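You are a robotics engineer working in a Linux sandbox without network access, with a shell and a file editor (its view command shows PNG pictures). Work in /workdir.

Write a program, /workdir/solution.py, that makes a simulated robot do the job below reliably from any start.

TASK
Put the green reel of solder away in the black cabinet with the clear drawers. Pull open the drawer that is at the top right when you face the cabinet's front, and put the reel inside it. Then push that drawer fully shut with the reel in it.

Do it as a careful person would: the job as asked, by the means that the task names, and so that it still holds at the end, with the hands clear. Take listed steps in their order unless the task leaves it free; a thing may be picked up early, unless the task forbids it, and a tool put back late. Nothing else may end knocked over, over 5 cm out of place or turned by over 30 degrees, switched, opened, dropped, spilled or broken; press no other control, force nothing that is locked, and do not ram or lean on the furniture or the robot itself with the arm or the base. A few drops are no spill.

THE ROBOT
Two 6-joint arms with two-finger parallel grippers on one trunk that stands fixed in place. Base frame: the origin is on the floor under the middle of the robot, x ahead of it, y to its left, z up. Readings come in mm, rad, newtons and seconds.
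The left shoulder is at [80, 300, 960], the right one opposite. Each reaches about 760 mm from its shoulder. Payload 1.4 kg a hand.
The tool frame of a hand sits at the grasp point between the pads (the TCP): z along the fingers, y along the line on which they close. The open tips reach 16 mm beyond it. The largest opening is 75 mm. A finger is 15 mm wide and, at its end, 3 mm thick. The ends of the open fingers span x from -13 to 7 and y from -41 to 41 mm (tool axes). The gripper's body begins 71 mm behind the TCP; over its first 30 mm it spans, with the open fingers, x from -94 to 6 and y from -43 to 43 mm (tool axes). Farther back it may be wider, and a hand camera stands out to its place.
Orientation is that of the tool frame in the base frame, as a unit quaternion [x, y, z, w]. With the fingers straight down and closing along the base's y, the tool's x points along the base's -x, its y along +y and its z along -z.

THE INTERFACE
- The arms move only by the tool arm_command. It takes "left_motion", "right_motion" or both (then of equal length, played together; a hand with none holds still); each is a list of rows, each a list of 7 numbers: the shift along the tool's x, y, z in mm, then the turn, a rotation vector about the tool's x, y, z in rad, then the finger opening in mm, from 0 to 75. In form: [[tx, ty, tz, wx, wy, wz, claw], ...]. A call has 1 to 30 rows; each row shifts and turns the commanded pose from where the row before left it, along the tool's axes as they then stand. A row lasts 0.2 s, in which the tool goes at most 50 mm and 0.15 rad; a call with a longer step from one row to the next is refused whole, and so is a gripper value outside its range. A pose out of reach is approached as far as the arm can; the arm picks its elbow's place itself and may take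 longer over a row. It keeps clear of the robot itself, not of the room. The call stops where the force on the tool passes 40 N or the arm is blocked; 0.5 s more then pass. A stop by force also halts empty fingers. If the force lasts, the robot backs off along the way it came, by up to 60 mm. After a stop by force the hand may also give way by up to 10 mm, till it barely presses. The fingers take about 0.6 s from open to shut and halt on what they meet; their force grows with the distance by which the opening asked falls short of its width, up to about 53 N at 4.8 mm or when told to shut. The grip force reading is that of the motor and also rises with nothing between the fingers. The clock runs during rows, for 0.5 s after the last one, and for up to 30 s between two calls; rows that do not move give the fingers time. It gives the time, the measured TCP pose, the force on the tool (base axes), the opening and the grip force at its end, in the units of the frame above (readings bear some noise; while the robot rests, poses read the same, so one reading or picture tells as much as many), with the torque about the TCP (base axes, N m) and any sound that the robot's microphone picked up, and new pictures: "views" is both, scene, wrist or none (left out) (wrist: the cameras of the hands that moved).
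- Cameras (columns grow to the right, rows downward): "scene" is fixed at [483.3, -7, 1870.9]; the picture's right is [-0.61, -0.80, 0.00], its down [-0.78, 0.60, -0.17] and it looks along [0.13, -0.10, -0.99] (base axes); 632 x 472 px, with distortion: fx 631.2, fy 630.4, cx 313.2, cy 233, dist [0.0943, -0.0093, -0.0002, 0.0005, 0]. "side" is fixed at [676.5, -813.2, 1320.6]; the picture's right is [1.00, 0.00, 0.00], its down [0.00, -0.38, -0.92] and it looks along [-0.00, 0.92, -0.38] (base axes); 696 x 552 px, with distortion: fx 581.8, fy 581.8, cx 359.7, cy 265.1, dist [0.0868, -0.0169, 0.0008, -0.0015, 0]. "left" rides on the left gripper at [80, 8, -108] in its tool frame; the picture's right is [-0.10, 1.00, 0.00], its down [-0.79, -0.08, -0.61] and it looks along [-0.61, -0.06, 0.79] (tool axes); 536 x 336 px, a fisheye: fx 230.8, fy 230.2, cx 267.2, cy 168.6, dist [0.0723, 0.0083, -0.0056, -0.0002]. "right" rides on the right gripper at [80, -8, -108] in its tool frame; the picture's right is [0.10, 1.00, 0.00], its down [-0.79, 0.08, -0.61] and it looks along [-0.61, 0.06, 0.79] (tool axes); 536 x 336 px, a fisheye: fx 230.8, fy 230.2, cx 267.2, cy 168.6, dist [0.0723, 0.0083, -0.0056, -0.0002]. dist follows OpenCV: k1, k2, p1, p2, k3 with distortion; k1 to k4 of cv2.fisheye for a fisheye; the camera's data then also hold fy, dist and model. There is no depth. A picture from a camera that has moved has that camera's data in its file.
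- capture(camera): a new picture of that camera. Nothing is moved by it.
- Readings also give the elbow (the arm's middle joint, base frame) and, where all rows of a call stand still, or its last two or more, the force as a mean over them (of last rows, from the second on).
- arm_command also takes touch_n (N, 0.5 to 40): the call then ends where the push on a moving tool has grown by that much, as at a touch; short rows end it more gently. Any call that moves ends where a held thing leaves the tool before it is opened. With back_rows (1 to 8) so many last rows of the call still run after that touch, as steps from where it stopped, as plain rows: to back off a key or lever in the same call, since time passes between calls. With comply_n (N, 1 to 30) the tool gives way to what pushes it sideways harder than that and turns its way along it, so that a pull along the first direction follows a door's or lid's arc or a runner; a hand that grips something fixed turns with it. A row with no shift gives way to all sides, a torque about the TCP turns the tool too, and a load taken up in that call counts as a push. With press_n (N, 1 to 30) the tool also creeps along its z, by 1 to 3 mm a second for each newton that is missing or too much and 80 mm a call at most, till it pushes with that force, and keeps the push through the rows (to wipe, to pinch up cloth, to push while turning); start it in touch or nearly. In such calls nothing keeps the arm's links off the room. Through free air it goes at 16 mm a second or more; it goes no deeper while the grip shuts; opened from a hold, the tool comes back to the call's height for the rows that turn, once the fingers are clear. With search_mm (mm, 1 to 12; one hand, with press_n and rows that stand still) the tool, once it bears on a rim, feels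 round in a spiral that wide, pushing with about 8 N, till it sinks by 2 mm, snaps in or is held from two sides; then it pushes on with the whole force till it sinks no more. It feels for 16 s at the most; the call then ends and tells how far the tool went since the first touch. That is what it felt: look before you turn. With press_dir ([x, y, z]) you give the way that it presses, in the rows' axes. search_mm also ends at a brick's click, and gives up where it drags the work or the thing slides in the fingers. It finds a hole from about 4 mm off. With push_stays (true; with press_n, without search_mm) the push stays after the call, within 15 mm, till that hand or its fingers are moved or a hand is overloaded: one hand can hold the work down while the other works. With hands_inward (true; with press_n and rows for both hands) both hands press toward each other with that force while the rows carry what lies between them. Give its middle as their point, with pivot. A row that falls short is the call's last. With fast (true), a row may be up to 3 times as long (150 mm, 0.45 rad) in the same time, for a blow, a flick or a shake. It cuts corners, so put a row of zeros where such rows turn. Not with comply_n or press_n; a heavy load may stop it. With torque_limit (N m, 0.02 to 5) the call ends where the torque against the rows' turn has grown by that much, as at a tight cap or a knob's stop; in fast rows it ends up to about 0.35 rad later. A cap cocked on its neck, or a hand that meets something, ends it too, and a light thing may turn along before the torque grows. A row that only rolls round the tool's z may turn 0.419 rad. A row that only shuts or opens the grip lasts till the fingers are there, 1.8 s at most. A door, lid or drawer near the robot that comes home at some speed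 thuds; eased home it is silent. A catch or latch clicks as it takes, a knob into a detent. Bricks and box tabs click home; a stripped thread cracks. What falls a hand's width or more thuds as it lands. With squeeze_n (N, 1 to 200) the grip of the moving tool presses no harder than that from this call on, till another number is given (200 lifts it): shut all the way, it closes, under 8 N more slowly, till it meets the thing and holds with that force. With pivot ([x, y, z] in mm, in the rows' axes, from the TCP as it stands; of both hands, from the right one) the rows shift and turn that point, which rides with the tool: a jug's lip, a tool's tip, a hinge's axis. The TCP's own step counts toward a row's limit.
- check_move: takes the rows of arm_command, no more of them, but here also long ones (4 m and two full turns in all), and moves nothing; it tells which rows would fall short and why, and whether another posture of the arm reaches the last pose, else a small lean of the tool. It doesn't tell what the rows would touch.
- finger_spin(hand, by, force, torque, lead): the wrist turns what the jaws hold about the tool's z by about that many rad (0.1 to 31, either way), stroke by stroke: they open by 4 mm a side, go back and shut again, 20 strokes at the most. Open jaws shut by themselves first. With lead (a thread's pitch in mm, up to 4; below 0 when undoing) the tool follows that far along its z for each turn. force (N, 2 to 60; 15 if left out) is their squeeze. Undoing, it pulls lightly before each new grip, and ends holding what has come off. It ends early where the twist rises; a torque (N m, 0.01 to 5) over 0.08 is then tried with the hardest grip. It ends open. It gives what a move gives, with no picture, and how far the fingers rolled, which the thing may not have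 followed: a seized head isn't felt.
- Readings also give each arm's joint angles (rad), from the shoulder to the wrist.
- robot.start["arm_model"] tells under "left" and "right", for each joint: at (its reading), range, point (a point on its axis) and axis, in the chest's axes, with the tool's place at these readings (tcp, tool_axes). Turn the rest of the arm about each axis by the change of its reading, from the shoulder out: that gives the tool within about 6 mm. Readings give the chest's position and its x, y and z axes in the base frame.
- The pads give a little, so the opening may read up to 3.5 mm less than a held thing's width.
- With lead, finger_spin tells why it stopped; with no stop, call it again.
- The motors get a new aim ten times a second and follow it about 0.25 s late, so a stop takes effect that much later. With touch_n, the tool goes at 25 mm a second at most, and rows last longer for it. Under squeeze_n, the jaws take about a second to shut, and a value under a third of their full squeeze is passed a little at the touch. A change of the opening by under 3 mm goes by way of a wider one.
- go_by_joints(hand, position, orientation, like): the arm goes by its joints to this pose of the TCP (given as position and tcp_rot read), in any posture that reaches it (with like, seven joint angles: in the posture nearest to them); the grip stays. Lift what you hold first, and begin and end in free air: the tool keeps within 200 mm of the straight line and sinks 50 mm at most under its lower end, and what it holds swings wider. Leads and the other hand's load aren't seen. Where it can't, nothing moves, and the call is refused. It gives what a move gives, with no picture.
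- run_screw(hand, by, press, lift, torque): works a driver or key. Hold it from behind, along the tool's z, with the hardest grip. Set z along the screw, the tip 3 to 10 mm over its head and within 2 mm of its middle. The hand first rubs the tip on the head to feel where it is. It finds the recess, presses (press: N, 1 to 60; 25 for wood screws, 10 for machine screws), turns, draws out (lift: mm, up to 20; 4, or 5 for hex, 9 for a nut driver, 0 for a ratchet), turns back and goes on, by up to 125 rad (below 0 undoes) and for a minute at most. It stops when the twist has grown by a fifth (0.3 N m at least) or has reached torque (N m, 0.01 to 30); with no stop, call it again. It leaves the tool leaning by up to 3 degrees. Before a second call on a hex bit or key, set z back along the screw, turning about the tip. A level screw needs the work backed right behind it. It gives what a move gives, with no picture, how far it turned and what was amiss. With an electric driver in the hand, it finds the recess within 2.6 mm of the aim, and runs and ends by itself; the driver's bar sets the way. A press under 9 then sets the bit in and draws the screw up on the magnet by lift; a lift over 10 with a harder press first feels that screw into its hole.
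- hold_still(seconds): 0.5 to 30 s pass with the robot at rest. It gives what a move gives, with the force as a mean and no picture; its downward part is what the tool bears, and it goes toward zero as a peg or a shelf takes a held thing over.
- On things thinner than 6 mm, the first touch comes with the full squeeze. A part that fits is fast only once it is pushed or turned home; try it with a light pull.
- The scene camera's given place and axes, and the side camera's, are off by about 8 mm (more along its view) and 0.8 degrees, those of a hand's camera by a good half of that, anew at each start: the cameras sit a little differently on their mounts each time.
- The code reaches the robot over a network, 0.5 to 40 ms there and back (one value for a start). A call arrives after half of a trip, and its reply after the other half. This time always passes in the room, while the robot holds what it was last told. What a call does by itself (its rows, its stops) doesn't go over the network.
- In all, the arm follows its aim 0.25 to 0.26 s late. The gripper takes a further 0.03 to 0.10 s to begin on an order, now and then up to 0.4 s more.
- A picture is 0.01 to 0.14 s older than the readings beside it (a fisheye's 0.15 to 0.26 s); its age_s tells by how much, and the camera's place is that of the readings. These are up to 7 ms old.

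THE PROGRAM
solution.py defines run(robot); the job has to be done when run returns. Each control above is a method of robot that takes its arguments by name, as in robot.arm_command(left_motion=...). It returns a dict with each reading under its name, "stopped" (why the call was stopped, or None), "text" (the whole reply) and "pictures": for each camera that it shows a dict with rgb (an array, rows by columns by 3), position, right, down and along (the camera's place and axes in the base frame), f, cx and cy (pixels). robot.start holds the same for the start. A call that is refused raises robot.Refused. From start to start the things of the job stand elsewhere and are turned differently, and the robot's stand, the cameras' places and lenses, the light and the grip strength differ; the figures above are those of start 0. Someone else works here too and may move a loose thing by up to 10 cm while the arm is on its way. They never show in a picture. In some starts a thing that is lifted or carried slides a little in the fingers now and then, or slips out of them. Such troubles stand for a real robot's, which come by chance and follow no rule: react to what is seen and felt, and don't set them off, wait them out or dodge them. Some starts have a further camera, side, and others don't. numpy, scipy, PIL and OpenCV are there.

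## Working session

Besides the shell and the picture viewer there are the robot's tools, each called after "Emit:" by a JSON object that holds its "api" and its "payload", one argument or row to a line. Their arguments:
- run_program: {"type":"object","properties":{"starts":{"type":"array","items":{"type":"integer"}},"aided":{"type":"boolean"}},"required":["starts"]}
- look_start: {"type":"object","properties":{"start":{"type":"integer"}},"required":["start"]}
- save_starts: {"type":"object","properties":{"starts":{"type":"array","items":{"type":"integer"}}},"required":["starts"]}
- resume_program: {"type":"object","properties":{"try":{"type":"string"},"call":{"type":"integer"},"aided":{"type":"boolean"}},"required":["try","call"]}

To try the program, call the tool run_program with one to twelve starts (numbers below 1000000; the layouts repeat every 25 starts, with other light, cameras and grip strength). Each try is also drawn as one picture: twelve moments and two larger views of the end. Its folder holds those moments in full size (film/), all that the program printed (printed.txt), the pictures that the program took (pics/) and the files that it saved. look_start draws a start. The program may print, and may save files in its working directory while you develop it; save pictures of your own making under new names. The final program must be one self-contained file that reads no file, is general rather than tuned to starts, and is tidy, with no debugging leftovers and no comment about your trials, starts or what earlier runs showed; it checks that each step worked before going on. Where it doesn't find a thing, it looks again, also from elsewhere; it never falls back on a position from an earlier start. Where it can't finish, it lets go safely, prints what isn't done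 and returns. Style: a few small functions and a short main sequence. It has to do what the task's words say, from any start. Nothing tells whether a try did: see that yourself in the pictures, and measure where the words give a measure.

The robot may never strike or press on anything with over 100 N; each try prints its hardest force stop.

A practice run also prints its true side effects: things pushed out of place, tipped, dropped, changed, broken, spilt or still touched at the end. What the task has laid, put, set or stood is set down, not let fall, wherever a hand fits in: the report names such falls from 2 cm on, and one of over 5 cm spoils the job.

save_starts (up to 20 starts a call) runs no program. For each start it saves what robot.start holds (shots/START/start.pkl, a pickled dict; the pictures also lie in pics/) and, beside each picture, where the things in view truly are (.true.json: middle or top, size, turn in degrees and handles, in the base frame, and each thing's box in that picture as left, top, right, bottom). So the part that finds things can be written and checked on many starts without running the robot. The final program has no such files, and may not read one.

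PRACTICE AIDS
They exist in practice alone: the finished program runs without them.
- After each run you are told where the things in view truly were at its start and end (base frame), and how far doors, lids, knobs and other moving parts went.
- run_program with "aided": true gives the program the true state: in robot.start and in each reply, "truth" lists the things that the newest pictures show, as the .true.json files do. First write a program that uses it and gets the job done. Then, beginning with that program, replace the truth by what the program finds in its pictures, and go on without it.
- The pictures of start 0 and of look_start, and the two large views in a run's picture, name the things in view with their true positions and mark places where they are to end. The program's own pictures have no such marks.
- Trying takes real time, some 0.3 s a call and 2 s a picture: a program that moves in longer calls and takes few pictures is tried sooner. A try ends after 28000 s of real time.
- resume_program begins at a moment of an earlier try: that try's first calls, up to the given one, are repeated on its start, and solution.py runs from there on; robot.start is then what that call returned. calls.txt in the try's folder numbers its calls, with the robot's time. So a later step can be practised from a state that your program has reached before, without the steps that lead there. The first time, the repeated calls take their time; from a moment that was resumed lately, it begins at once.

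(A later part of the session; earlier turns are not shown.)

Emit:
{"api": "run_program", "payload": {
  "starts": [0,1,3],
  "aided": true
}}

```text
start 0: the program ran to its end; ended at 161 s after 112 calls; force stops 0; side effects: none; picture: runs/013_start0/film.png
truly, at the start (base frame, mm): top right small parts cabinet drawer middle [860.0, -73.0, 925.0], slid to 0.0 (shut 0.0, open 125.0); solder reel middle [689.0, -197.0, 754.0], turned 175.0 degrees; tester's TEST key middle [474.0, 357.0, 764.0], slid to -0.0 (shut 0.0, open 2.0); cell tester's contact clip middle [465.0, 383.0, 770.0], turned to -0.0 degrees (shut 0.0, open 100.0); cell tester middle [495.0, 380.0, 754.0], turned -96.0 degrees; pencil middle [270.0, 250.0, 744.0], turned -90.0 degrees; steel parts dish middle [520.0, 200.0, 761.0], turned -90.0 degrees; rechargeable cell middle [488.0, 475.0, 742.0], turned -66.0 degrees; rechargeable cell middle [529.0, 448.0, 742.0], turned -116.0 degrees; insulating tape middle [445.0, 90.0, 749.0], turned -90.0 degrees; small circuit board middle [450.0, 520.0, 744.0], turned -83.0 degrees; cross screwdriver middle [660.0, 330.0, 755.0], turned -6.0 degrees; cell charger's contact clip middle [600.0, 475.0, 770.0], turned to -0.0 degrees (shut 0.0, open 100.0); small circuit board middle [542.0, 518.0, 744.0], turned -89.0 degrees; parts bin middle [540.0, -50.0, 802.0], turned -90.0 degrees; pliers middle [658.0, 178.0, 748.0], turned -81.0 degrees
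truly, at the end (base frame, mm): top right small parts cabinet drawer middle [860.0, -73.0, 925.0], slid to -0.0 (shut 0.0, open 125.0); solder reel middle [816.0, -73.0, 920.0], turned 174.0 degrees; tester's TEST key middle [474.0, 357.0, 764.0], slid to -0.0 (shut 0.0, open 2.0); cell tester's contact clip middle [465.0, 383.0, 770.0], turned to -0.0 degrees (shut 0.0, open 100.0); middle right small parts cabinet drawer middle [860.0, -73.0, 848.0], slid to 0.0 (shut 0.0, open 125.0); cell tester middle [495.0, 380.0, 754.0], turned -96.0 degrees; pencil middle [270.0, 250.0, 744.0], turned -90.0 degrees; top third small parts cabinet drawer middle [860.0, 29.0, 925.0], slid to 0.0 (shut 0.0, open 125.0); steel parts dish middle [520.0, 200.0, 761.0], turned -90.0 degrees; rubber foot middle [831.0, 48.0, 833.0], turned -90.0 degrees; middle third small parts cabinet drawer middle [860.0, 29.0, 848.0], slid to 0.0 (shut 0.0, open 125.0); parts bin middle [540.0, -50.0, 802.0], turned -90.0 degrees; used adapter board middle [595.0, -35.0, 748.0], turned -104.0 degrees; used adapter board middle [710.0, 30.0, 744.0], turned -59.0 degrees; small circuit board middle [831.0, -73.0, 755.0], turned -83.0 degrees; bottom right small parts cabinet drawer middle [860.0, -73.0, 770.0], slid to 0.0 (shut 0.0, open 125.0)
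truly, parts that move: top right small parts cabinet drawer slides from 0 (shut) to 125 (open) mm: 0 at the start, 0 to 124.8 on the way, -0 at the end; tester's TEST key slides from 0 (shut) to 2 (open) mm: -0 at the start, -0 to -0 on the way, -0 at the end; cell tester's contact clip turns from 0 (shut) to 100 (open) degrees: -0 at the start, -0 to -0 on the way, -0 at the end; cell charger's contact clip turns from 0 (shut) to 100 (open) degrees: -0 at the start, -0 to -0 on the way, -0 at the end; middle right small parts cabinet drawer slides from 0 (shut) to 125 (open) mm: 0 at the start, 0 to 0 on the way, 0 at the end; top third small parts cabinet drawer slides from 0 (shut) to 125 (open) mm: 0 at the start, 0 to 0 on the way, 0 at the end; middle third small parts cabinet drawer slides from 0 (shut) to 125 (open) mm: 0 at the start, 0 to 0 on the way, 0 at the end; bottom right small parts cabinet drawer slides from 0 (shut) to 125 (open) mm: 0 at the start, 0 to 0 on the way, 0 at the end

start 1: the program ran to its end; ended at 107 s after 74 calls; force stops 0; side effects: none; picture: runs/013_start1/film.png
truly, at the start (base frame, mm): top right small parts cabinet drawer middle [860.0, -173.0, 925.0], slid to 0.0 (shut 0.0, open 125.0); solder reel middle [684.0, -280.0, 754.0], turned 153.0 degrees; cell tester's contact clip middle [465.0, 283.0, 770.0], turned to -0.0 degrees (shut 0.0, open 100.0); tester's TEST key middle [474.0, 257.0, 764.0], slid to -0.0 (shut 0.0, open 2.0); cell tester middle [495.0, 280.0, 754.0], turned -96.0 degrees; rechargeable cell middle [488.0, 375.0, 742.0], turned -66.0 degrees; small circuit board middle [450.0, 420.0, 744.0], turned -83.0 degrees; rechargeable cell middle [529.0, 348.0, 742.0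], turned -116.0 degrees; small circuit board middle [542.0, 418.0, 744.0], turned -89.0 degrees; parts bin middle [540.0, -150.0, 802.0], turned -90.0 degrees; pencil middle [270.0, 150.0, 744.0], turned -90.0 degrees; cell charger's contact clip middle [600.0, 375.0, 770.0], turned to -0.0 degrees (shut 0.0, open 100.0); steel parts dish middle [520.0, 100.0, 761.0], turned -90.0 degrees; used adapter board middle [270.0, -100.0, 744.0], turned -90.0 degrees; cell charger middle [641.0, 375.0, 757.0], turned -90.0 degrees; used adapter board middle [595.0, -135.0, 748.0], turned -104.0 degrees
truly, at the end (base frame, mm): top right small parts cabinet drawer middle [860.0, -173.0, 925.0], slid to -0.0 (shut 0.0, open 125.0); solder reel middle [817.0, -169.0, 920.0], turned 110.0 degrees; top right small parts cabinet drawer inside top [862.0, -173.0, 906.0], turned -90.0 degrees; cell tester's contact clip middle [465.0, 283.0, 770.0], turned to -0.0 degrees (shut 0.0, open 100.0); tester's TEST key middle [474.0, 257.0, 764.0], slid to -0.0 (shut 0.0, open 2.0); cell tester middle [495.0, 280.0, 754.0], turned -96.0 degrees; middle right small parts cabinet drawer middle [860.0, -173.0, 848.0], slid to 0.0 (shut 0.0, open 125.0); rechargeable cell middle [488.0, 375.0, 742.0], turned -66.0 degrees; rubber foot middle [831.0, -90.0, 833.0], turned -90.0 degrees; top third small parts cabinet drawer middle [860.0, -71.0, 925.0], slid to 0.0 (shut 0.0, open 125.0); small circuit board middle [450.0, 420.0, 744.0], turned -83.0 degrees; rechargeable cell middle [529.0, 348.0, 742.0], turned -116.0 degrees; used adapter board middle [628.0, -170.0, 748.0], turned -82.0 degrees; middle third small parts cabinet drawer middle [860.0, -71.0, 848.0], slid to 0.0 (shut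 0.0, open 125.0); parts bin middle [540.0, -150.0, 802.0], turned -90.0 degrees; used adapter board middle [710.0, -70.0, 744.0], turned -59.0 degrees
truly, parts that move: top right small parts cabinet drawer slides from 0 (shut) to 125 (open) mm: 0 at the start, 0 to 124.8 on the way, -0 at the end; cell tester's contact clip turns from 0 (shut) to 100 (open) degrees: -0 at the start, -0 to -0 on the way, -0 at the end; tester's TEST key slides from 0 (shut) to 2 (open) mm: -0 at the start, -0 to -0 on the way, -0 at the end; cell charger's contact clip turns from 0 (shut) to 100 (open) degrees: -0 at the start, -0 to -0 on the way, -0 at the end; reflow plate's knob turns from 0 (shut) to 120 (open) degrees: 0 at the start, 0 to 0 on the way, 0 at the end; top third small parts cabinet drawer slides from 0 (shut) to 125 (open) mm: 0 at the start, 0 to 0 on the way, 0 at the end; middle right small parts cabinet drawer slides from 0 (shut) to 125 (open) mm: 0 at the start, 0 to 0 on the way, 0 at the end; middle third small parts cabinet drawer slides from 0 (shut) to 125 (open) mm: 0 at the start, 0 to 0 on the way, 0 at the end

start 3: the program ran to its end; ended at 115 s after 78 calls; force stops 0; side effects: none; picture: runs/013_start3/film.png
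truly, at the start (base frame, mm): top right small parts cabinet drawer middle [769.0, -165.0, 925.0], slid to 0.0 (shut 0.0, open 125.0); solder reel middle [566.0, -127.0, 754.0], turned 168.0 degrees; top right small parts cabinet drawer inside top [770.0, -166.0, 906.0], turned -135.0 degrees; used adapter board middle [403.0, 304.0, 744.0], turned -135.0 degrees; insulating tape middle [590.0, 244.0, 749.0], turned -135.0 degrees; pencil middle [580.0, 481.0, 744.0], turned -135.0 degrees; parts bin middle [559.0, 78.0, 802.0], turned -135.0 degrees; box of wood screws middle [668.0, -251.0, 766.0], turned -51.0 degrees; steel parts dish middle [721.0, 269.0, 761.0], turned -135.0 degrees; used adapter board middle [608.0, 49.0, 748.0], turned -149.0 degrees; used adapter board middle [607.0, 1.0, 748.0], turned -127.0 degrees; middle right small parts cabinet drawer middle [769.0, -165.0, 848.0], slid to 0.0 (shut 0.0, open 125.0); small circuit board middle [748.0, -144.0, 755.0], turned -128.0 degrees; bottom right small parts cabinet drawer middle [769.0, -165.0, 770.0], slid to 0.0 (shut 0.0, open 125.0); tester's TEST key middle [800.0, 412.0, 764.0], slid to -0.0 (shut 0.0, open 2.0); pliers middle [803.0, 156.0, 748.0], turned -126.0 degrees
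truly, at the end (base frame, mm): top right small parts cabinet drawer middle [769.0, -165.0, 925.0], slid to -0.0 (shut 0.0, open 125.0); solder reel middle [770.0, -149.0, 920.0], turned 162.0 degrees; top right small parts cabinet drawer inside top [770.0, -166.0, 906.0], turned -135.0 degrees; used adapter board middle [403.0, 304.0, 744.0], turned -135.0 degrees; middle right small parts cabinet drawer middle [769.0, -165.0, 848.0], slid to 0.0 (shut 0.0, open 125.0); top third small parts cabinet drawer middle [841.0, -93.0, 925.0], slid to 0.0 (shut 0.0, open 125.0); rubber foot middle [807.0, -85.0, 833.0], turned -135.0 degrees; rubber foot middle [833.0, -59.0, 833.0], turned -135.0 degrees; middle third small parts cabinet drawer middle [841.0, -93.0, 848.0], slid to 0.0 (shut 0.0, open 125.0); used adapter board middle [607.0, 1.0, 748.0], turned -127.0 degrees; used adapter board middle [735.0, 14.0, 744.0], turned -104.0 degrees; small circuit board middle [748.0, -144.0, 755.0], turned -128.0 degrees; parts bin middle [559.0, 78.0, 802.0], turned -135.0 degrees; used adapter board middle [608.0, 49.0, 748.0], turned -149.0 degrees; bottom right small parts cabinet drawer middle [769.0, -165.0, 770.0], slid to 0.0 (shut 0.0, open 125.0); rubber foot middle [850.0, -129.0, 833.0], turned -135.0 degrees
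truly, parts that move: top right small parts cabinet drawer slides from 0 (shut) to 125 (open) mm: 0 at the start, 0 to 124.8 on the way, -0 at the end; middle right small parts cabinet drawer slides from 0 (shut) to 125 (open) mm: 0 at the start, 0 to 0 on the way, 0 at the end; bottom right small parts cabinet drawer slides from 0 (shut) to 125 (open) mm: 0 at the start, 0 to 0 on the way, 0 at the end; tester's TEST key slides from 0 (shut) to 2 (open) mm: -0 at the start, -0 to -0 on the way, -0 at the end; top third small parts cabinet drawer slides from 0 (shut) to 125 (open) mm: 0 at the start, 0 to 0 on the way, 0 at the end; middle third small parts cabinet drawer slides from 0 (shut) to 125 (open) mm: 0 at the start, 0 to 0 on the way, 0 at the end; bottom third small parts cabinet drawer slides from 0 (shut) to 125 (open) mm: 0 at the start, 0 to 0 on the way, 0 at the end; top second small parts cabinet drawer slides from 0 (shut) to 125 (open) mm: 0 at the start, 0 to 0 on the way, 0 at the end
```

```bash
cd /workdir && cat runs/013_start0/out.txt | cut -c1-230
```

```text
 t2.7 p [ 430.1 -299.4 1020.9] [ 0. 45.] miss [0.1 0.6 0.9] lag [-0.  -0.7  0.6 -0.6  0.3 -0. ] f [2. 1. 0.] gap 75.1 | 0.0 ([689, -197, 754], 0) 
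 t7.0 p [ 469.3   -0.7 1038. ] [-0. 50.] miss [-0.7 -0.7 -2. ] lag [ 0.1  0.6 -0.3 -0.1  0.6  0.1] f [-5. -6. -3.] gap 75.1 | 0.0 ([689, -197, 754], 0) 
 t12.1 p [655.4 -73.6 962.5] [ 8. 91.] miss [-1.6 -0.6  2. ] lag [-0.2  0.7 -0.5 -0.2 -0.3 -0.3] f [-5. -1.  2.] gap 44.2 | 0.0 ([689, -197, 754], 0) 
locate 5 0.39 offset [ 15.9  -1.3 -18.1] twist [ 1.1  4.5 -1.8] p [671.3 -74.9 944.4]
 t13.6 p [731.2 -72.8 941.1] [ 9. 90.] miss [-0.8  0.2  0.1] lag [-0.3  1.2 -1.   0.4 -0.2 -0.3] f [-11.  -5.   4.] gap 44.2 | 0.0 ([689, -197, 754], 0) 
locate 7 0.49 offset [ 15.4  -0.9 -21.6] twist [ 1.8  3.8 -0.7] p [730.7 -72.4 937.6]
 t15.7 p [771.1 -73.  942.5] [ 9. 91.] miss [ 0.1 -0.   1.5] lag [-0.2  1.2 -1.   0.7 -0.1 -0.4] f [-13.  -7.   3.] gap 44.2 | 0.0 ([689, -197, 754], 0) 
 t17.4 p [771.4 -73.5 941.2] [ 9. 90.] miss [ 0.4 -0.5  0.2] lag [-0.2  1.1 -0.8  0.5 -0.1  0.1] f [-7. -3.  3.] gap 2.8 | -0.0 ([689, -197, 754], 0) 
 t19.7 p [657.9 -72.  940.1] [ 9. 90.] miss [ 1.5  1.5 -1.1] lag [ 0.  -0.9  0.7 -0.5  0.3 -0.1] f [ 6.  4. -4.] gap 2.8 | 112.8 ([689, -197, 754], 0) 
 t20.5 p [651.3 -71.7 940.3] [ 9. 90.] miss [-0.6  0.3  0.2] lag [-0.1 -0.8  0.5 -0.4  0.3 -0.1] f [ 5.  4. -2.] gap 2.8 | 119.4 ([689, -197, 754], 0) 
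 t21.2 p [645.7 -71.4 940.2] [ 9. 90.] miss [ 0.4  0.3 -0.1] lag [-0.  -0.9  0.6 -0.5  0.4 -0.1] f [ 6.  3. -3.] gap 2.8 | 124.8 ([689, -197, 754], 0) 
 t21.9 p [644.8 -70.1 940.5] [ 9. 90.] miss [5.1 1.3 0.3] lag [ 0.2 -1.4  2.  -1.4  1.1 -0.1] f [15.  7. -4.] gap 2.8 | 124.8 ([689, -197, 754], 0) 
 t23.8 p [639.8 -74.2 937.9] [ 9. 90.] miss [ 0.1 -2.8 -2.3] lag [ 0.2 -0.8  0.2 -0.5  0.5 -0.1] f [ 2.  2. -1.] gap 44.5 | 124.8 ([689, -197, 754], 0) 
 t24.9 p [597.7 -73.1 941.4] [ 8. 90.] miss [ 0.7 -0.1  0.4] lag [ 0.2 -1.   0.6 -0.6  0.2 -0.2] f [ 4.  2. -1.] gap 44.5 | 124.8 ([689, -197, 754], 0) 
 t26.7 p [ 596.4  -73.1 1037.1] [ 9. 90.] miss [-0.6 -0.1  1.6] lag [ 0.2 -0.8 -0.5  0.4 -0.2 -0. ] f [ 0.  0. -4.] gap 44.5 | 124.8 ([689, -197, 754], 0) 
 t31.9 p [ 617.9  -73.2 1032.6] [ 3. 46.] miss [-4.1 -0.2 -2.9] lag [-0.3  0.  -2.1  0.3 -0.2  0.6] f [-5. -3. -5.] gap 44.5 | 124.8 ([689, -197, 754], 0) 
locate 18 0.7 offset [  8.6   0.8 -12.6] twist [-1.1  4.4 -3.8] p [ 611.1  -71.5 1041.6]
 t33.6 p [ 691.6  -71.8 1009.4] [ 3. 55.] miss [ 4.6  1.2 -1.1] lag [-0.1  1.7 -3.7  2.  -0.2 -0.2] f [3. 2. 2.] gap 44.5 | 124.8 ([689, -197, 754], 0) 
locate 20 0.4 offset [ 4.2 -0.8 -8.7] twist [-0.   3.7 -3.7] p [ 687.2  -73.4 1013.3]
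 t35.4 p [ 617.3  -75.5 1057.9] [ 3. 48.] miss [-4.7 -2.5 22.4] lag [ 0.1  0.9 -0.3  0.3  0.2  0.2] f [-8. -4. -3.] gap 44.5 | 124.8 ([689, -197, 754], 0) 
 t36.4 p [ 626.   -71.2 1019.1] [ 3. 45.] miss [  4.    1.8 -16.4] lag [ 0.   0.8 -0.7  0.2 -0.3  0.4] f [ 0. -0.  0.] gap 44.5 | 124.8 ([689, -197, 754], 0) 
 t37.3 p [ 618.5  -75.1 1042.7] [ 3. 46.] miss [-3.5 -2.1  7.2] lag [ 0.1  0.3 -0.8  0.6  0.1  0.2] f [6. 2. 2.] gap 44.5 | 124.8 ([689, -197, 754], 0) 
 t42.5 p [ 435.2 -401.4 1038. ] [ 0. 49.] miss [ 5.2 -1.4  2.5] lag [-0.2 -0.5  0.4 -0.  -0.4 -0.2] f [ 3. -1.  1.] gap 69.6 | 124.8 ([689, -197, 754], 0) 
scene reel [ 695. -195.  768.]
plan 30.952659738795536 [59.4 52. ] [ -71.3 -120.5  135. ]
 t46.2 p [ 624.4 -321.1 1017.6] [60. 69.] miss [  3.1  -1.6 -18.1] lag [-0.2 -0.6 -1.  -0.3 -0.5  0.2] f [ 9. -4.  2.] gap 69.6 | 124.8 ([689, -197, 754], 0) 
 t47.6 p [ 617.4 -318.4 1056.2] [59. 69.] miss [-3.9  1.1 20.5] lag [-0.1 -1.2  1.5 -1.3 -0.5  0.5] f [-1.  1. -3.] gap 69.6 | 124.8 ([689, -197, 754], 0) 
 t48.9 p [ 623.1 -318.8 1019.2] [60. 69.] miss [  1.8   0.7 -16.5] lag [-0.   0.1 -1.8  1.   0.2 -0.3] f [ 8. -4.  2.] gap 69.6 | 124.8 ([689, -197, 754], 0) 
 t50.2 p [ 622.  -320.1 1047.7] [59. 69.] miss [ 0.7 -0.6 12. ] lag [-0.2 -2.   2.  -1.4 -0.3  0.2] f [ 3. -1. -0.] gap 69.6 | 124.8 ([689, -197, 754], 0) 
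 t52.6 p [ 619.2 -320.7  906.6] [60. 51.] miss [-2.1 -1.2  0.9] lag [ 0.2  0.7  0.4 -0.6  0.4 -0.1] f [0. 0. 1.] gap 69.6 | 124.8 ([689, -197, 754], 0) 
reel 32 0.89 offset [-0.4 -0.6  7.2] twist [-1.9  7.9 -3.7] p [ 614.6 -320.5  922.5]
 t55.0 p [ 656.  -260.2  837. ] [60. 52.] miss [-0.9 -0.9 -1.2] lag [ 0.3  0.6  0.3 -0.8  0.5  0.5] f [-11.   1.   1.] gap 69.6 | 124.8 ([740, -223, 754], 0) 
reel 34 0.93 offset [-29.8  16.4  -2.3] twist [-1.4  8.2 -3.6] p [ 626.6 -243.2  827.5]
 t56.6 p [ 690.4 -221.   817.8] [57. 59.] miss [10.7 -0.3 22.8] lag [ 0.   3.5 -3.   3.2 -0.1  0.5] f [-12.   1.   6.] gap 69.6 | 124.8 ([747, -214, 754], 0) 
 t57.6 p [ 672.  -219.5  783.3] [61. 57.] miss [ -7.7   1.2 -11.7] lag [ 0.1  2.6 -2.9  2.5  0.2  0.3] f [-13.   1.   3.] gap 69.6 | 124.8 ([747, -214, 754], 0) 
 t58.5 p [ 685.9 -222.1  809.5] [58. 58.] miss [ 6.2 -1.4 14.5] lag [ 0.1  0.6  0.9 -0.1 -0.  -0.1] f [-9.  1.  2.] gap 69.6 | 124.8 ([747, -214, 754], 0) 
 t59.4 p [ 664.4 -219.3  758.8] [62. 55.] miss [-15.3   1.4 -36.2] lag [ 0.2 -0.3 -0.7  0.1  0.3 -0.3] f [ 6. -1.  0.] gap 69.5 | 124.8 ([747, -214, 754], 0) 
 t60.7 p [ 686.1 -221.3  814.7] [58. 58.] miss [ 6.4 -0.6 19.7] lag [ 0.1 -0.2 -0.3 -0.4 -0.   0.1] f [ 2. -2. -1.] gap 69.6 | 124.8 ([747, -214, 754], 0) 
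reel 40 0.67 offset [-69.   16.6 -19.1] twist [-1.3  8.1 -3.5] p [ 646.9 -221.1  797.9]
 t62.6 p [ 674.6 -198.   774.4] [56. 77.] miss [-17.9   1.    3.7] lag [ 0.4  1.7 -1.4  0.3  0.3  0.7] f [-12.   0.   4.] gap 69.6 | 124.8 ([748, -213, 754], 0) 
 t64.1 p [ 672.3 -196.   769.5] [57. 77.] miss [-20.2   3.   -1.2] lag [ 0.1  0.7 -0.3  0.1 -0.5  0.4] f [ 7.  0. -2.] gap 69.6 | 124.8 ([748, -213, 754], 0) 
 t65.7 p [ 672.6 -197.6  783.1] [57. 77.] miss [-19.9   1.4  12.4] lag [-0.   1.2 -2.   0.3 -0.7  0.3] f [-7.  1.  0.] gap 69.6 | 124.8 ([748, -213, 754], 0) 
 t67.3 p [ 669.9 -196.2  768.6] [58. 77.] miss [-22.6   2.8  -2.1] lag [ 0.1  2.  -2.2  1.8  0.1  0.3] f [-12.   0.   4.] gap 69.6 | 124.8 ([748, -213, 754], 0) 
 t68.8 p [ 671.  -197.1  769.5] [57. 77.] miss [-21.5   1.9  -1.2] lag [ 0.  -0.5 -0.7 -0.3  0.1  0.5] f [10. -1. -4.] gap 69.6 | 124.8 ([748, -213, 754], 0) 
reel 46 0.36 offset [-69.   16.6 -19.1] twist [-1.3  8.1 -3.5] p [ 671.  -197.1  769.5]
 t71.9 p [ 618.9 -316.5  897.8] [60. 73.] miss [-2.4  3.  -7.9] lag [-0.2 -1.4 -0.5 -0.  -0.7  0.2] f [12. -4. -2.] gap 69.6 | 124.8 ([748, -213, 754], 0) 
 t74.2 p [ 618.3 -318.6 1067.9] [59. 83.] miss [-3.   0.9 32.2] lag [-0.1  0.1  2.2 -2.  -0.4  1.4] f [-9.  3.  0.] gap 69.6 | 124.8 ([748, -213, 754], 0) 
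 t76.2 p [ 622.6 -320.1 1009. ] [59. 82.] miss [  1.3  -0.6 -26.7] lag [-0.1  1.1 -2.4  3.   0.1 -1.5] f [1. 0. 0.] gap 69.6 | 124.8 ([748, -213, 754], 0) 
 t78.1 p [ 619.  -319.2 1051.7] [59. 82.] miss [-2.3  0.3 16. ] lag [-0.1 -0.9  2.5 -2.3 -0.4  0.7] f [ 3. -0.  1.] gap 69.6 | 124.8 ([748, -213, 754], 0) 
 t80.0 p [ 622.1 -319.9 1014.6] [60. 82.] miss [  0.8  -0.4 -21.1] lag [-0.  -0.2  0.2 -0.7  0.1  0.2] f [ 5. -1.  2.] gap 69.6 | 124.8 ([748, -213, 754], 0) 
 t81.8 p [ 621.1 -319.3 1048. ] [59. 83.] miss [-0.2  0.2 12.3] lag [ 0.1 -0.1 -1.4  1.5 -0.3 -0.8] f [ 7. -1.  0.] gap 69.6 | 124.8 ([748, -213, 754], 0) 
 t85.8 p [ 426.8 -400.2 1037.3] [ 1. 48.] miss [-3.2 -0.2  1.8] lag [-0.1 -0.4  0.4  0.4  0.1  0.2] f [ 2. -2.  1.] gap 69.6 | 124.8 ([748, -213, 754], 0) 
scene reel [ 752. -210.  768.]
plan 32.59767129501979 [ 7.4 52. ] [-138.8  -18.1  135. ]
 t89.7 p [ 608.1 -230.2 1032.7] [ 7. 52.] miss [-0.3 -1.5 -3. ] lag [ 0.3  0.9 -0.7  0.4  0.3  0.3] f [-6. -1. -2.] gap 69.6 | 124.8 ([748, -213, 754], 0) 
 t91.8 p [ 609.1 -226.9  906.4] [ 8. 52.] miss [0.7 1.8 0.7] lag [ 0.1  0.8  0.3 -0.4  0.2  0.4] f [-0. -1.  2.] gap 69.6 | 124.8 ([748, -213, 754], 0) 
reel 58 0.88 offset [2.6 1.8 4.2] twist [ 0.4  7.3 -3.6] p [ 607.5 -224.3  919.3]
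 t94.3 p [ 678.3 -219.8  840. ] [ 7. 52.] miss [ 0.4 -0.1  1.8] lag [-0.1  1.  -0.4 -0.8  0.3 -0.2] f [-6. -0.  1.] gap 69.6 | 124.8 ([748, -213, 754], 0) 
reel 60 0.93 offset [  2.    3.4 -12. ] twist [ 1.8  4.3 -3.5] p [ 677.7 -218.2  823.8]
 t95.9 p [ 721.7 -213.5  794.5] [ 7. 52.] miss [-0.7  0.4 -0.5] lag [ 0.1  1.2 -1.   0.9  0.3 -0.3] f [-13.  -1.   2.] gap 69.6 | 124.8 ([748, -213, 754], 0) 
reel 62 0.88 offset [  3.3  -0.3 -13.3] twist [ 2.1  3.1 -3.5] p [ 723.  -217.2  793.2]
 t97.1 p [ 744.  -214.6  764. ] [ 7. 51.] miss [-3.3 -4.  -6.7] lag [ 0.4  1.2 -2.2  1.1  0.3 -0.2] f [-16.  -2.   2.] gap 69.6 | 124.8 ([748, -213, 754], 0) 
 t97.8 p [ 751.4 -209.3  779.1] [ 8. 53.] miss [4.1 1.3 8.4] lag [ 0.3  1.1 -0.6  0.5  0.3  0.1] f [-2. -0. -0.] gap 69.6 | 124.8 ([748, -213, 754], 0) 
 t98.5 p [ 742.8 -211.5  759.6] [ 7. 51.] miss [ -4.5  -0.9 -11.1] lag [ 0.3 -0.8 -0.7 -0.   0.4  0.2] f [14.  1. -6.] gap 69.6 | 124.8 ([748, -213, 754], 0) 
 t99.3 p [ 748.2 -209.9  774.5] [ 8. 52.] miss [0.9 0.7 3.8] lag [ 0.2 -0.4 -1.6  0.7  0.3  0.2] f [-3.  0. -2.] gap 69.6 | 124.8 ([748, -213, 754], 0) 
 t100.1 p [ 749.1 -210.1  772.7] [ 7. 53.] miss [1.8 0.5 2. ] lag [ 0.1  1.  -0.4  0.3 -0.1  0.2] f [11.  1. -2.] gap 69.6 | 124.8 ([748, -213, 754], 0) 
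reel 68 0.75 offset [  2.3  -0.6 -11.1] twist [ 1.7  3.2 -3.5] p [ 748.1 -210.4  774.9]
 t100.9 p [ 747.  -209.3  773.8] [ 8. 52.] miss [-0.3  1.3  3.1] lag [-0.   1.3 -1.3  0.9 -0.3  0.4] f [-8. -2.  3.] gap 69.6 | 124.8 ([748, -213, 754], 0) 
 t101.6 p [ 748.6 -211.1  773.1] [ 7. 52.] miss [ 1.3 -0.5  2.4] lag [-0.   1.3 -1.  -0.1 -0.   0.4] f [-14.  -2.   4.] gap 69.6 | 124.8 ([748, -213, 754], 0) 
 t102.3 p [ 746.8 -210.5  767.5] [ 7. 52.] miss [-0.5  0.1 -3.2] lag [-0.   0.3 -0.  -0.2 -0.2  0.4] f [ 4.  1. -0.] gap 69.6 | 124.8 ([748, -213, 754], 0) 
 t103.0 p [ 744.1 -211.1  766.3] [ 8. 51.] miss [-3.2 -0.5 -4.4] lag [ 0.  -0.5 -0.3 -0.3 -0.3  0.4] f [ 8.  1. -4.] gap 69.6 | 124.8 ([748, -213, 754], 0) 
 t103.9 p [ 750.8 -210.3  777.1] [ 7. 53.] miss [3.5 0.3 6.4] lag [ 0.1 -0.3 -0.8 -0.5  0.   0.3] f [-0.  1. -0.] gap 69.6 | 124.8 ([748, -213, 754], 0) 
 t106.4 p [ 751.5 -210.1  777.9] [ 7. 53.] miss [4.2 0.5 7.2] lag [ 0.1 -0.3 -0.8 -0.2  0.   0.3] f [-1.  0. -0.] gap 52.4 | 124.8 ([747, -210, 754], 0) 
 t110.0 p [ 602.4 -229.   894.1] [ 7. 50.] miss [ -6.1  -0.4 -11.6] lag [ 0.  -1.  -0.2 -0.5 -0.  -0.1] f [ 8.  1. -3.] gap 52.4 | 124.8 ([599, -230, 872], 3) 
 t112.4 p [ 608.4 -228.3 1035.8] [ 8. 52.] miss [-0.1  0.3  0.1] lag [-0.   0.4 -0.8 -0.9 -0.2 -0.2] f [-4. -0. -3.] gap 52.4 | 124.8 ([606, -228, 1014], 1) 
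 t115.3 p [ 707.3  -72.9 1013.5] [ 3. 61.] miss [  2.3   0.3 -25.3] lag [ 0.3 -1.1 -2.2 -0.9  0.4  0.1] f [13.  4. -0.] gap 52.4 | 123.2 ([702, -79, 963], 6) 
 t116.6 p [ 701.3  -74.8 1075.6] [ 3. 66.] miss [-3.7 -1.6 36.8] lag [ 0.3 -1.1  1.  -2.4  0.3  0.2] f [-5. -3. -4.] gap 52.4 | 123.2 ([700, -79, 1043], 14) 
 t118.2 p [ 702.9  -73.8 1025.2] [ 3. 61.] miss [ -2.1  -0.6 -13.6] lag [ 0.2  0.8 -1.7 -0.9  0.2  0.2] f [-11.  -5.  -4.] gap 52.4 | 123.2 ([700, -79, 996], 8) 
 t119.7 p [ 706.5  -70.3 1043.5] [ 4. 64.] miss [1.5 2.9 4.7] lag [-0.1 -1.5  0.1 -1.9  0.1  0.1] f [11.  4.  1.] gap 52.4 | 123.2 ([704, -75, 1015], 12) 
 t121.2 p [ 704.1  -74.7 1051.3] [ 3. 64.] miss [-0.9 -1.5 12.5] lag [-0.1 -0.2  1.3 -1.6  0.4  0. ] f [-3. -1. -2.] gap 52.4 | 123.2 ([698, -78, 1010], 10) 
 t123.2 p [704.9 -73.3 993.3] [ 3. 58.] miss [ -0.1  -0.1 -15.5] lag [-0.1  0.2 -0.4 -0.8  0.1  0.4] f [-1. -0.  0.] gap 52.4 | 123.2 ([698, -76, 964], 5) 
 t124.3 p [ 705.6  -72.5 1012.9] [ 3. 60.] miss [0.6 0.7 4.1] lag [-0.  -2.2  2.  -2.9  0.5  0.2] f [ 2.  0. -2.] gap 52.4 | 123.2 ([697, -77, 980], 7) 
 t125.5 p [ 703.2  -74.8 1001.5] [ 3. 58.] miss [-1.8 -1.6 -7.3] lag [-0.1 -0.5  0.7 -2.1  0.3 -0.1] f [-11.  -4.  -3.] gap 52.4 | 123.2 ([694, -78, 967], 5) 
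 t126.7 p [ 706.5  -73.2 1020.3] [ 3. 61.] miss [ 1.5  0.  11.5] lag [ 0.1 -1.   0.  -1.6  0.3 -0.1] f [-6. -2. -3.] gap 52.4 | 123.2 ([701, -77, 989], 8) 
 t128.0 p [703.9 -72.5 999.7] [ 3. 58.] miss [-1.1  0.7 -9.1] lag [ 0.  -0.7  1.2 -2.   0.  -0. ] f [-10.  -5.  -3.] gap 52.4 | 123.2 ([695, -79, 965], 5) 
 t129.6 p [704.3 -73.4 975.2] [ 3. 56.] miss [-0.7 -0.2  0.4] lag [-0.2 -0.1  0.2 -1.5 -0.3  0.4] f [5. 2. 1.] gap 52.4 | 123.2 ([695, -77, 946], 3) 
 t130.9 p [706.5 -71.5 965.1] [ 3. 55.] miss [ 1.5  1.7 -3.1] lag [-0.2 -0.7  0.5 -1.4 -0.3  0.4] f [7. 5. 1.] gap 52.4 | 121.4 ([697, -75, 941], 4) 
 t132.1 p [706.6 -70.4 969.6] [ 4. 56.] miss [ 1.6  2.8 11.5] lag [-0.4  0.8 -1.2  1.1 -0.2  0.3] f [-7. -1. -3.] gap 52.4 | 119.5 ([699, -73, 939], 3) 
PLACE [-75.4   2.9  30.8] true [-88.    0.    3.5]
 t133.8 p [706.4 -67.9 968.6] [ 4. 56.] miss [ 1.4  5.3 10.5] lag [-0.5  0.7 -1.3  1.3  0.4  0.1] f [4. 2. 2.] gap 58.4 | 118.5 ([698, -73, 920], 0) 
 t136.0 p [ 703.9  -78.  1062. ] [ 2. 65.] miss [-1.1 -4.8 23.2] lag [-0.1  0.   1.1 -0.7  0.2 -0.1] f [-6. -4. -2.] gap 58.5 | 118.5 ([698, -73, 920], 0) 
 t137.5 p [ 705.2  -73.7 1025.6] [ 3. 61.] miss [  0.2  -0.5 -13.2] lag [-0.   0.   2.1 -1.  -0.2  0. ] f [-9. -4. -1.] gap 58.5 | 118.5 ([698, -73, 920], 0) 
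 t143.4 p [ 430.8 -400.7 1038.8] [-0. 49.] miss [ 0.8 -0.7  3.3] lag [-0.2 -0.2  0.3  0.2 -0.4 -0.5] f [ 3. -0.  1.] gap 69.7 | 118.5 ([698, -73, 920], 0) 
INSIDE [-80.    1.   -1.5]
 t148.5 p [ 598.2  -74.6 1033.5] [ 9. 90.] miss [ 1.2 -1.6 -2. ] lag [ 0.2  1.1 -0.5 -0.8 -0.4 -0.5] f [-4. -3.  1.] gap 43.6 | 118.5 ([698, -73, 920], 0) 
 t150.2 p [609.4 -70.9 941.4] [ 9. 90.] miss [-2.6  2.1  0.4] lag [-0.3  1.5 -0.9 -1.  -0.5  0.2] f [-2. -1.  4.] gap 43.6 | 118.5 ([698, -73, 920], 0) 
locate 101 0.39 offset [ 16.1  -3.6 -13.4] twist [ 0.7  5.1 -0.9] p [610.1 -73.6 949.6]
 t153.6 p [737.7 -74.7 943.2] [ 9. 91.] miss [ 0.7 -1.7  2.2] lag [-0.1  1.3 -0.8  0.9 -0.3  0.6] f [-8. -4.  2.] gap 43.6 | 34.5 ([782, -73, 920], 0) 
locate 103 0.36 offset [ 19.6   0.8 -17.8] twist [ 1.2  4.4 -0.2] p [741.2 -70.3 938.8]
 t155.4 p [758.3 -70.3 939.6] [ 9. 90.] miss [-0.7  2.7 -1.4] lag [-0.3  1.2 -0.8  0.4 -0.4  0.5] f [-7. -4.  2.] gap 43.6 | 19.1 ([797, -73, 920], 0) 
 t156.1 p [761.8 -70.6 939.5] [ 9. 90.] miss [-0.5  2.4 -1.5] lag [-0.4  1.4 -1.   0.1  0.2  0.3] f [-8. -3.  2.] gap 43.6 | 15.8 ([800, -73, 920], 0) 
 t156.8 p [765.5 -73.4 940.3] [ 9. 90.] miss [-0.3 -0.4 -0.7] lag [-0.5  1.5 -1.3  0.3  0.7  0. ] f [-12.  -4.   2.] gap 43.6 | 12.0 ([804, -73, 920], 0) 
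 t157.5 p [769.7 -73.2 940.1] [ 8. 90.] miss [ 0.2 -0.2 -0.9] lag [-0.5  1.1 -0.8  0.4 -0.1 -0.1] f [-12.  -5.   3.] gap 43.4 | 7.4 ([809, -73, 920], 0) 
 t158.3 p [774.  -74.2 941. ] [ 9. 90.] miss [ 0.3 -1.2 -0. ] lag [-0.4  1.2 -1.1  0.5  0.  -0.1] f [-9. -3.  1.] gap 43.3 | 3.5 ([813, -73, 920], 0) 
 t159.0 p [777.6 -73.6 941.1] [ 9. 90.] miss [-0.4 -0.6  0.1] lag [-0.3  1.4 -1.5  0.6  0.  -0.1] f [-11.  -5.   1.] gap 43.3 | -0.0 ([816, -73, 920], 0) heard: click 
CLICK [-9.4 -0.6  5.6]
 t159.7 p [778.4 -73.1 940.9] [ 7. 90.] miss [-3.2 -0.1 -0.1] lag [-0.8  1.8 -2.1  0.8 -1.7 -0.1] f [-18.  -6.   4.] gap 43.3 | -0.0 ([816, -73, 920], 0) 
SHUT [-8.6 -0.1  5.4]
 t161.3 p [703.1 -74.4 937.5] [ 9. 90.] miss [ 6.1 -1.4 -3.5] lag [ 0.1 -0.8  0.  -0.5  0.1 -0.2] f [ 6.  2. -3.] gap 43.3 | -0.0 ([816, -73, 920], 0) 
locate 112 0.47 offset [ 17.6  -4.5 -22. ] twist [ 1.8  3.8 -1.1] p [701.1 -79.7 933.3]
```

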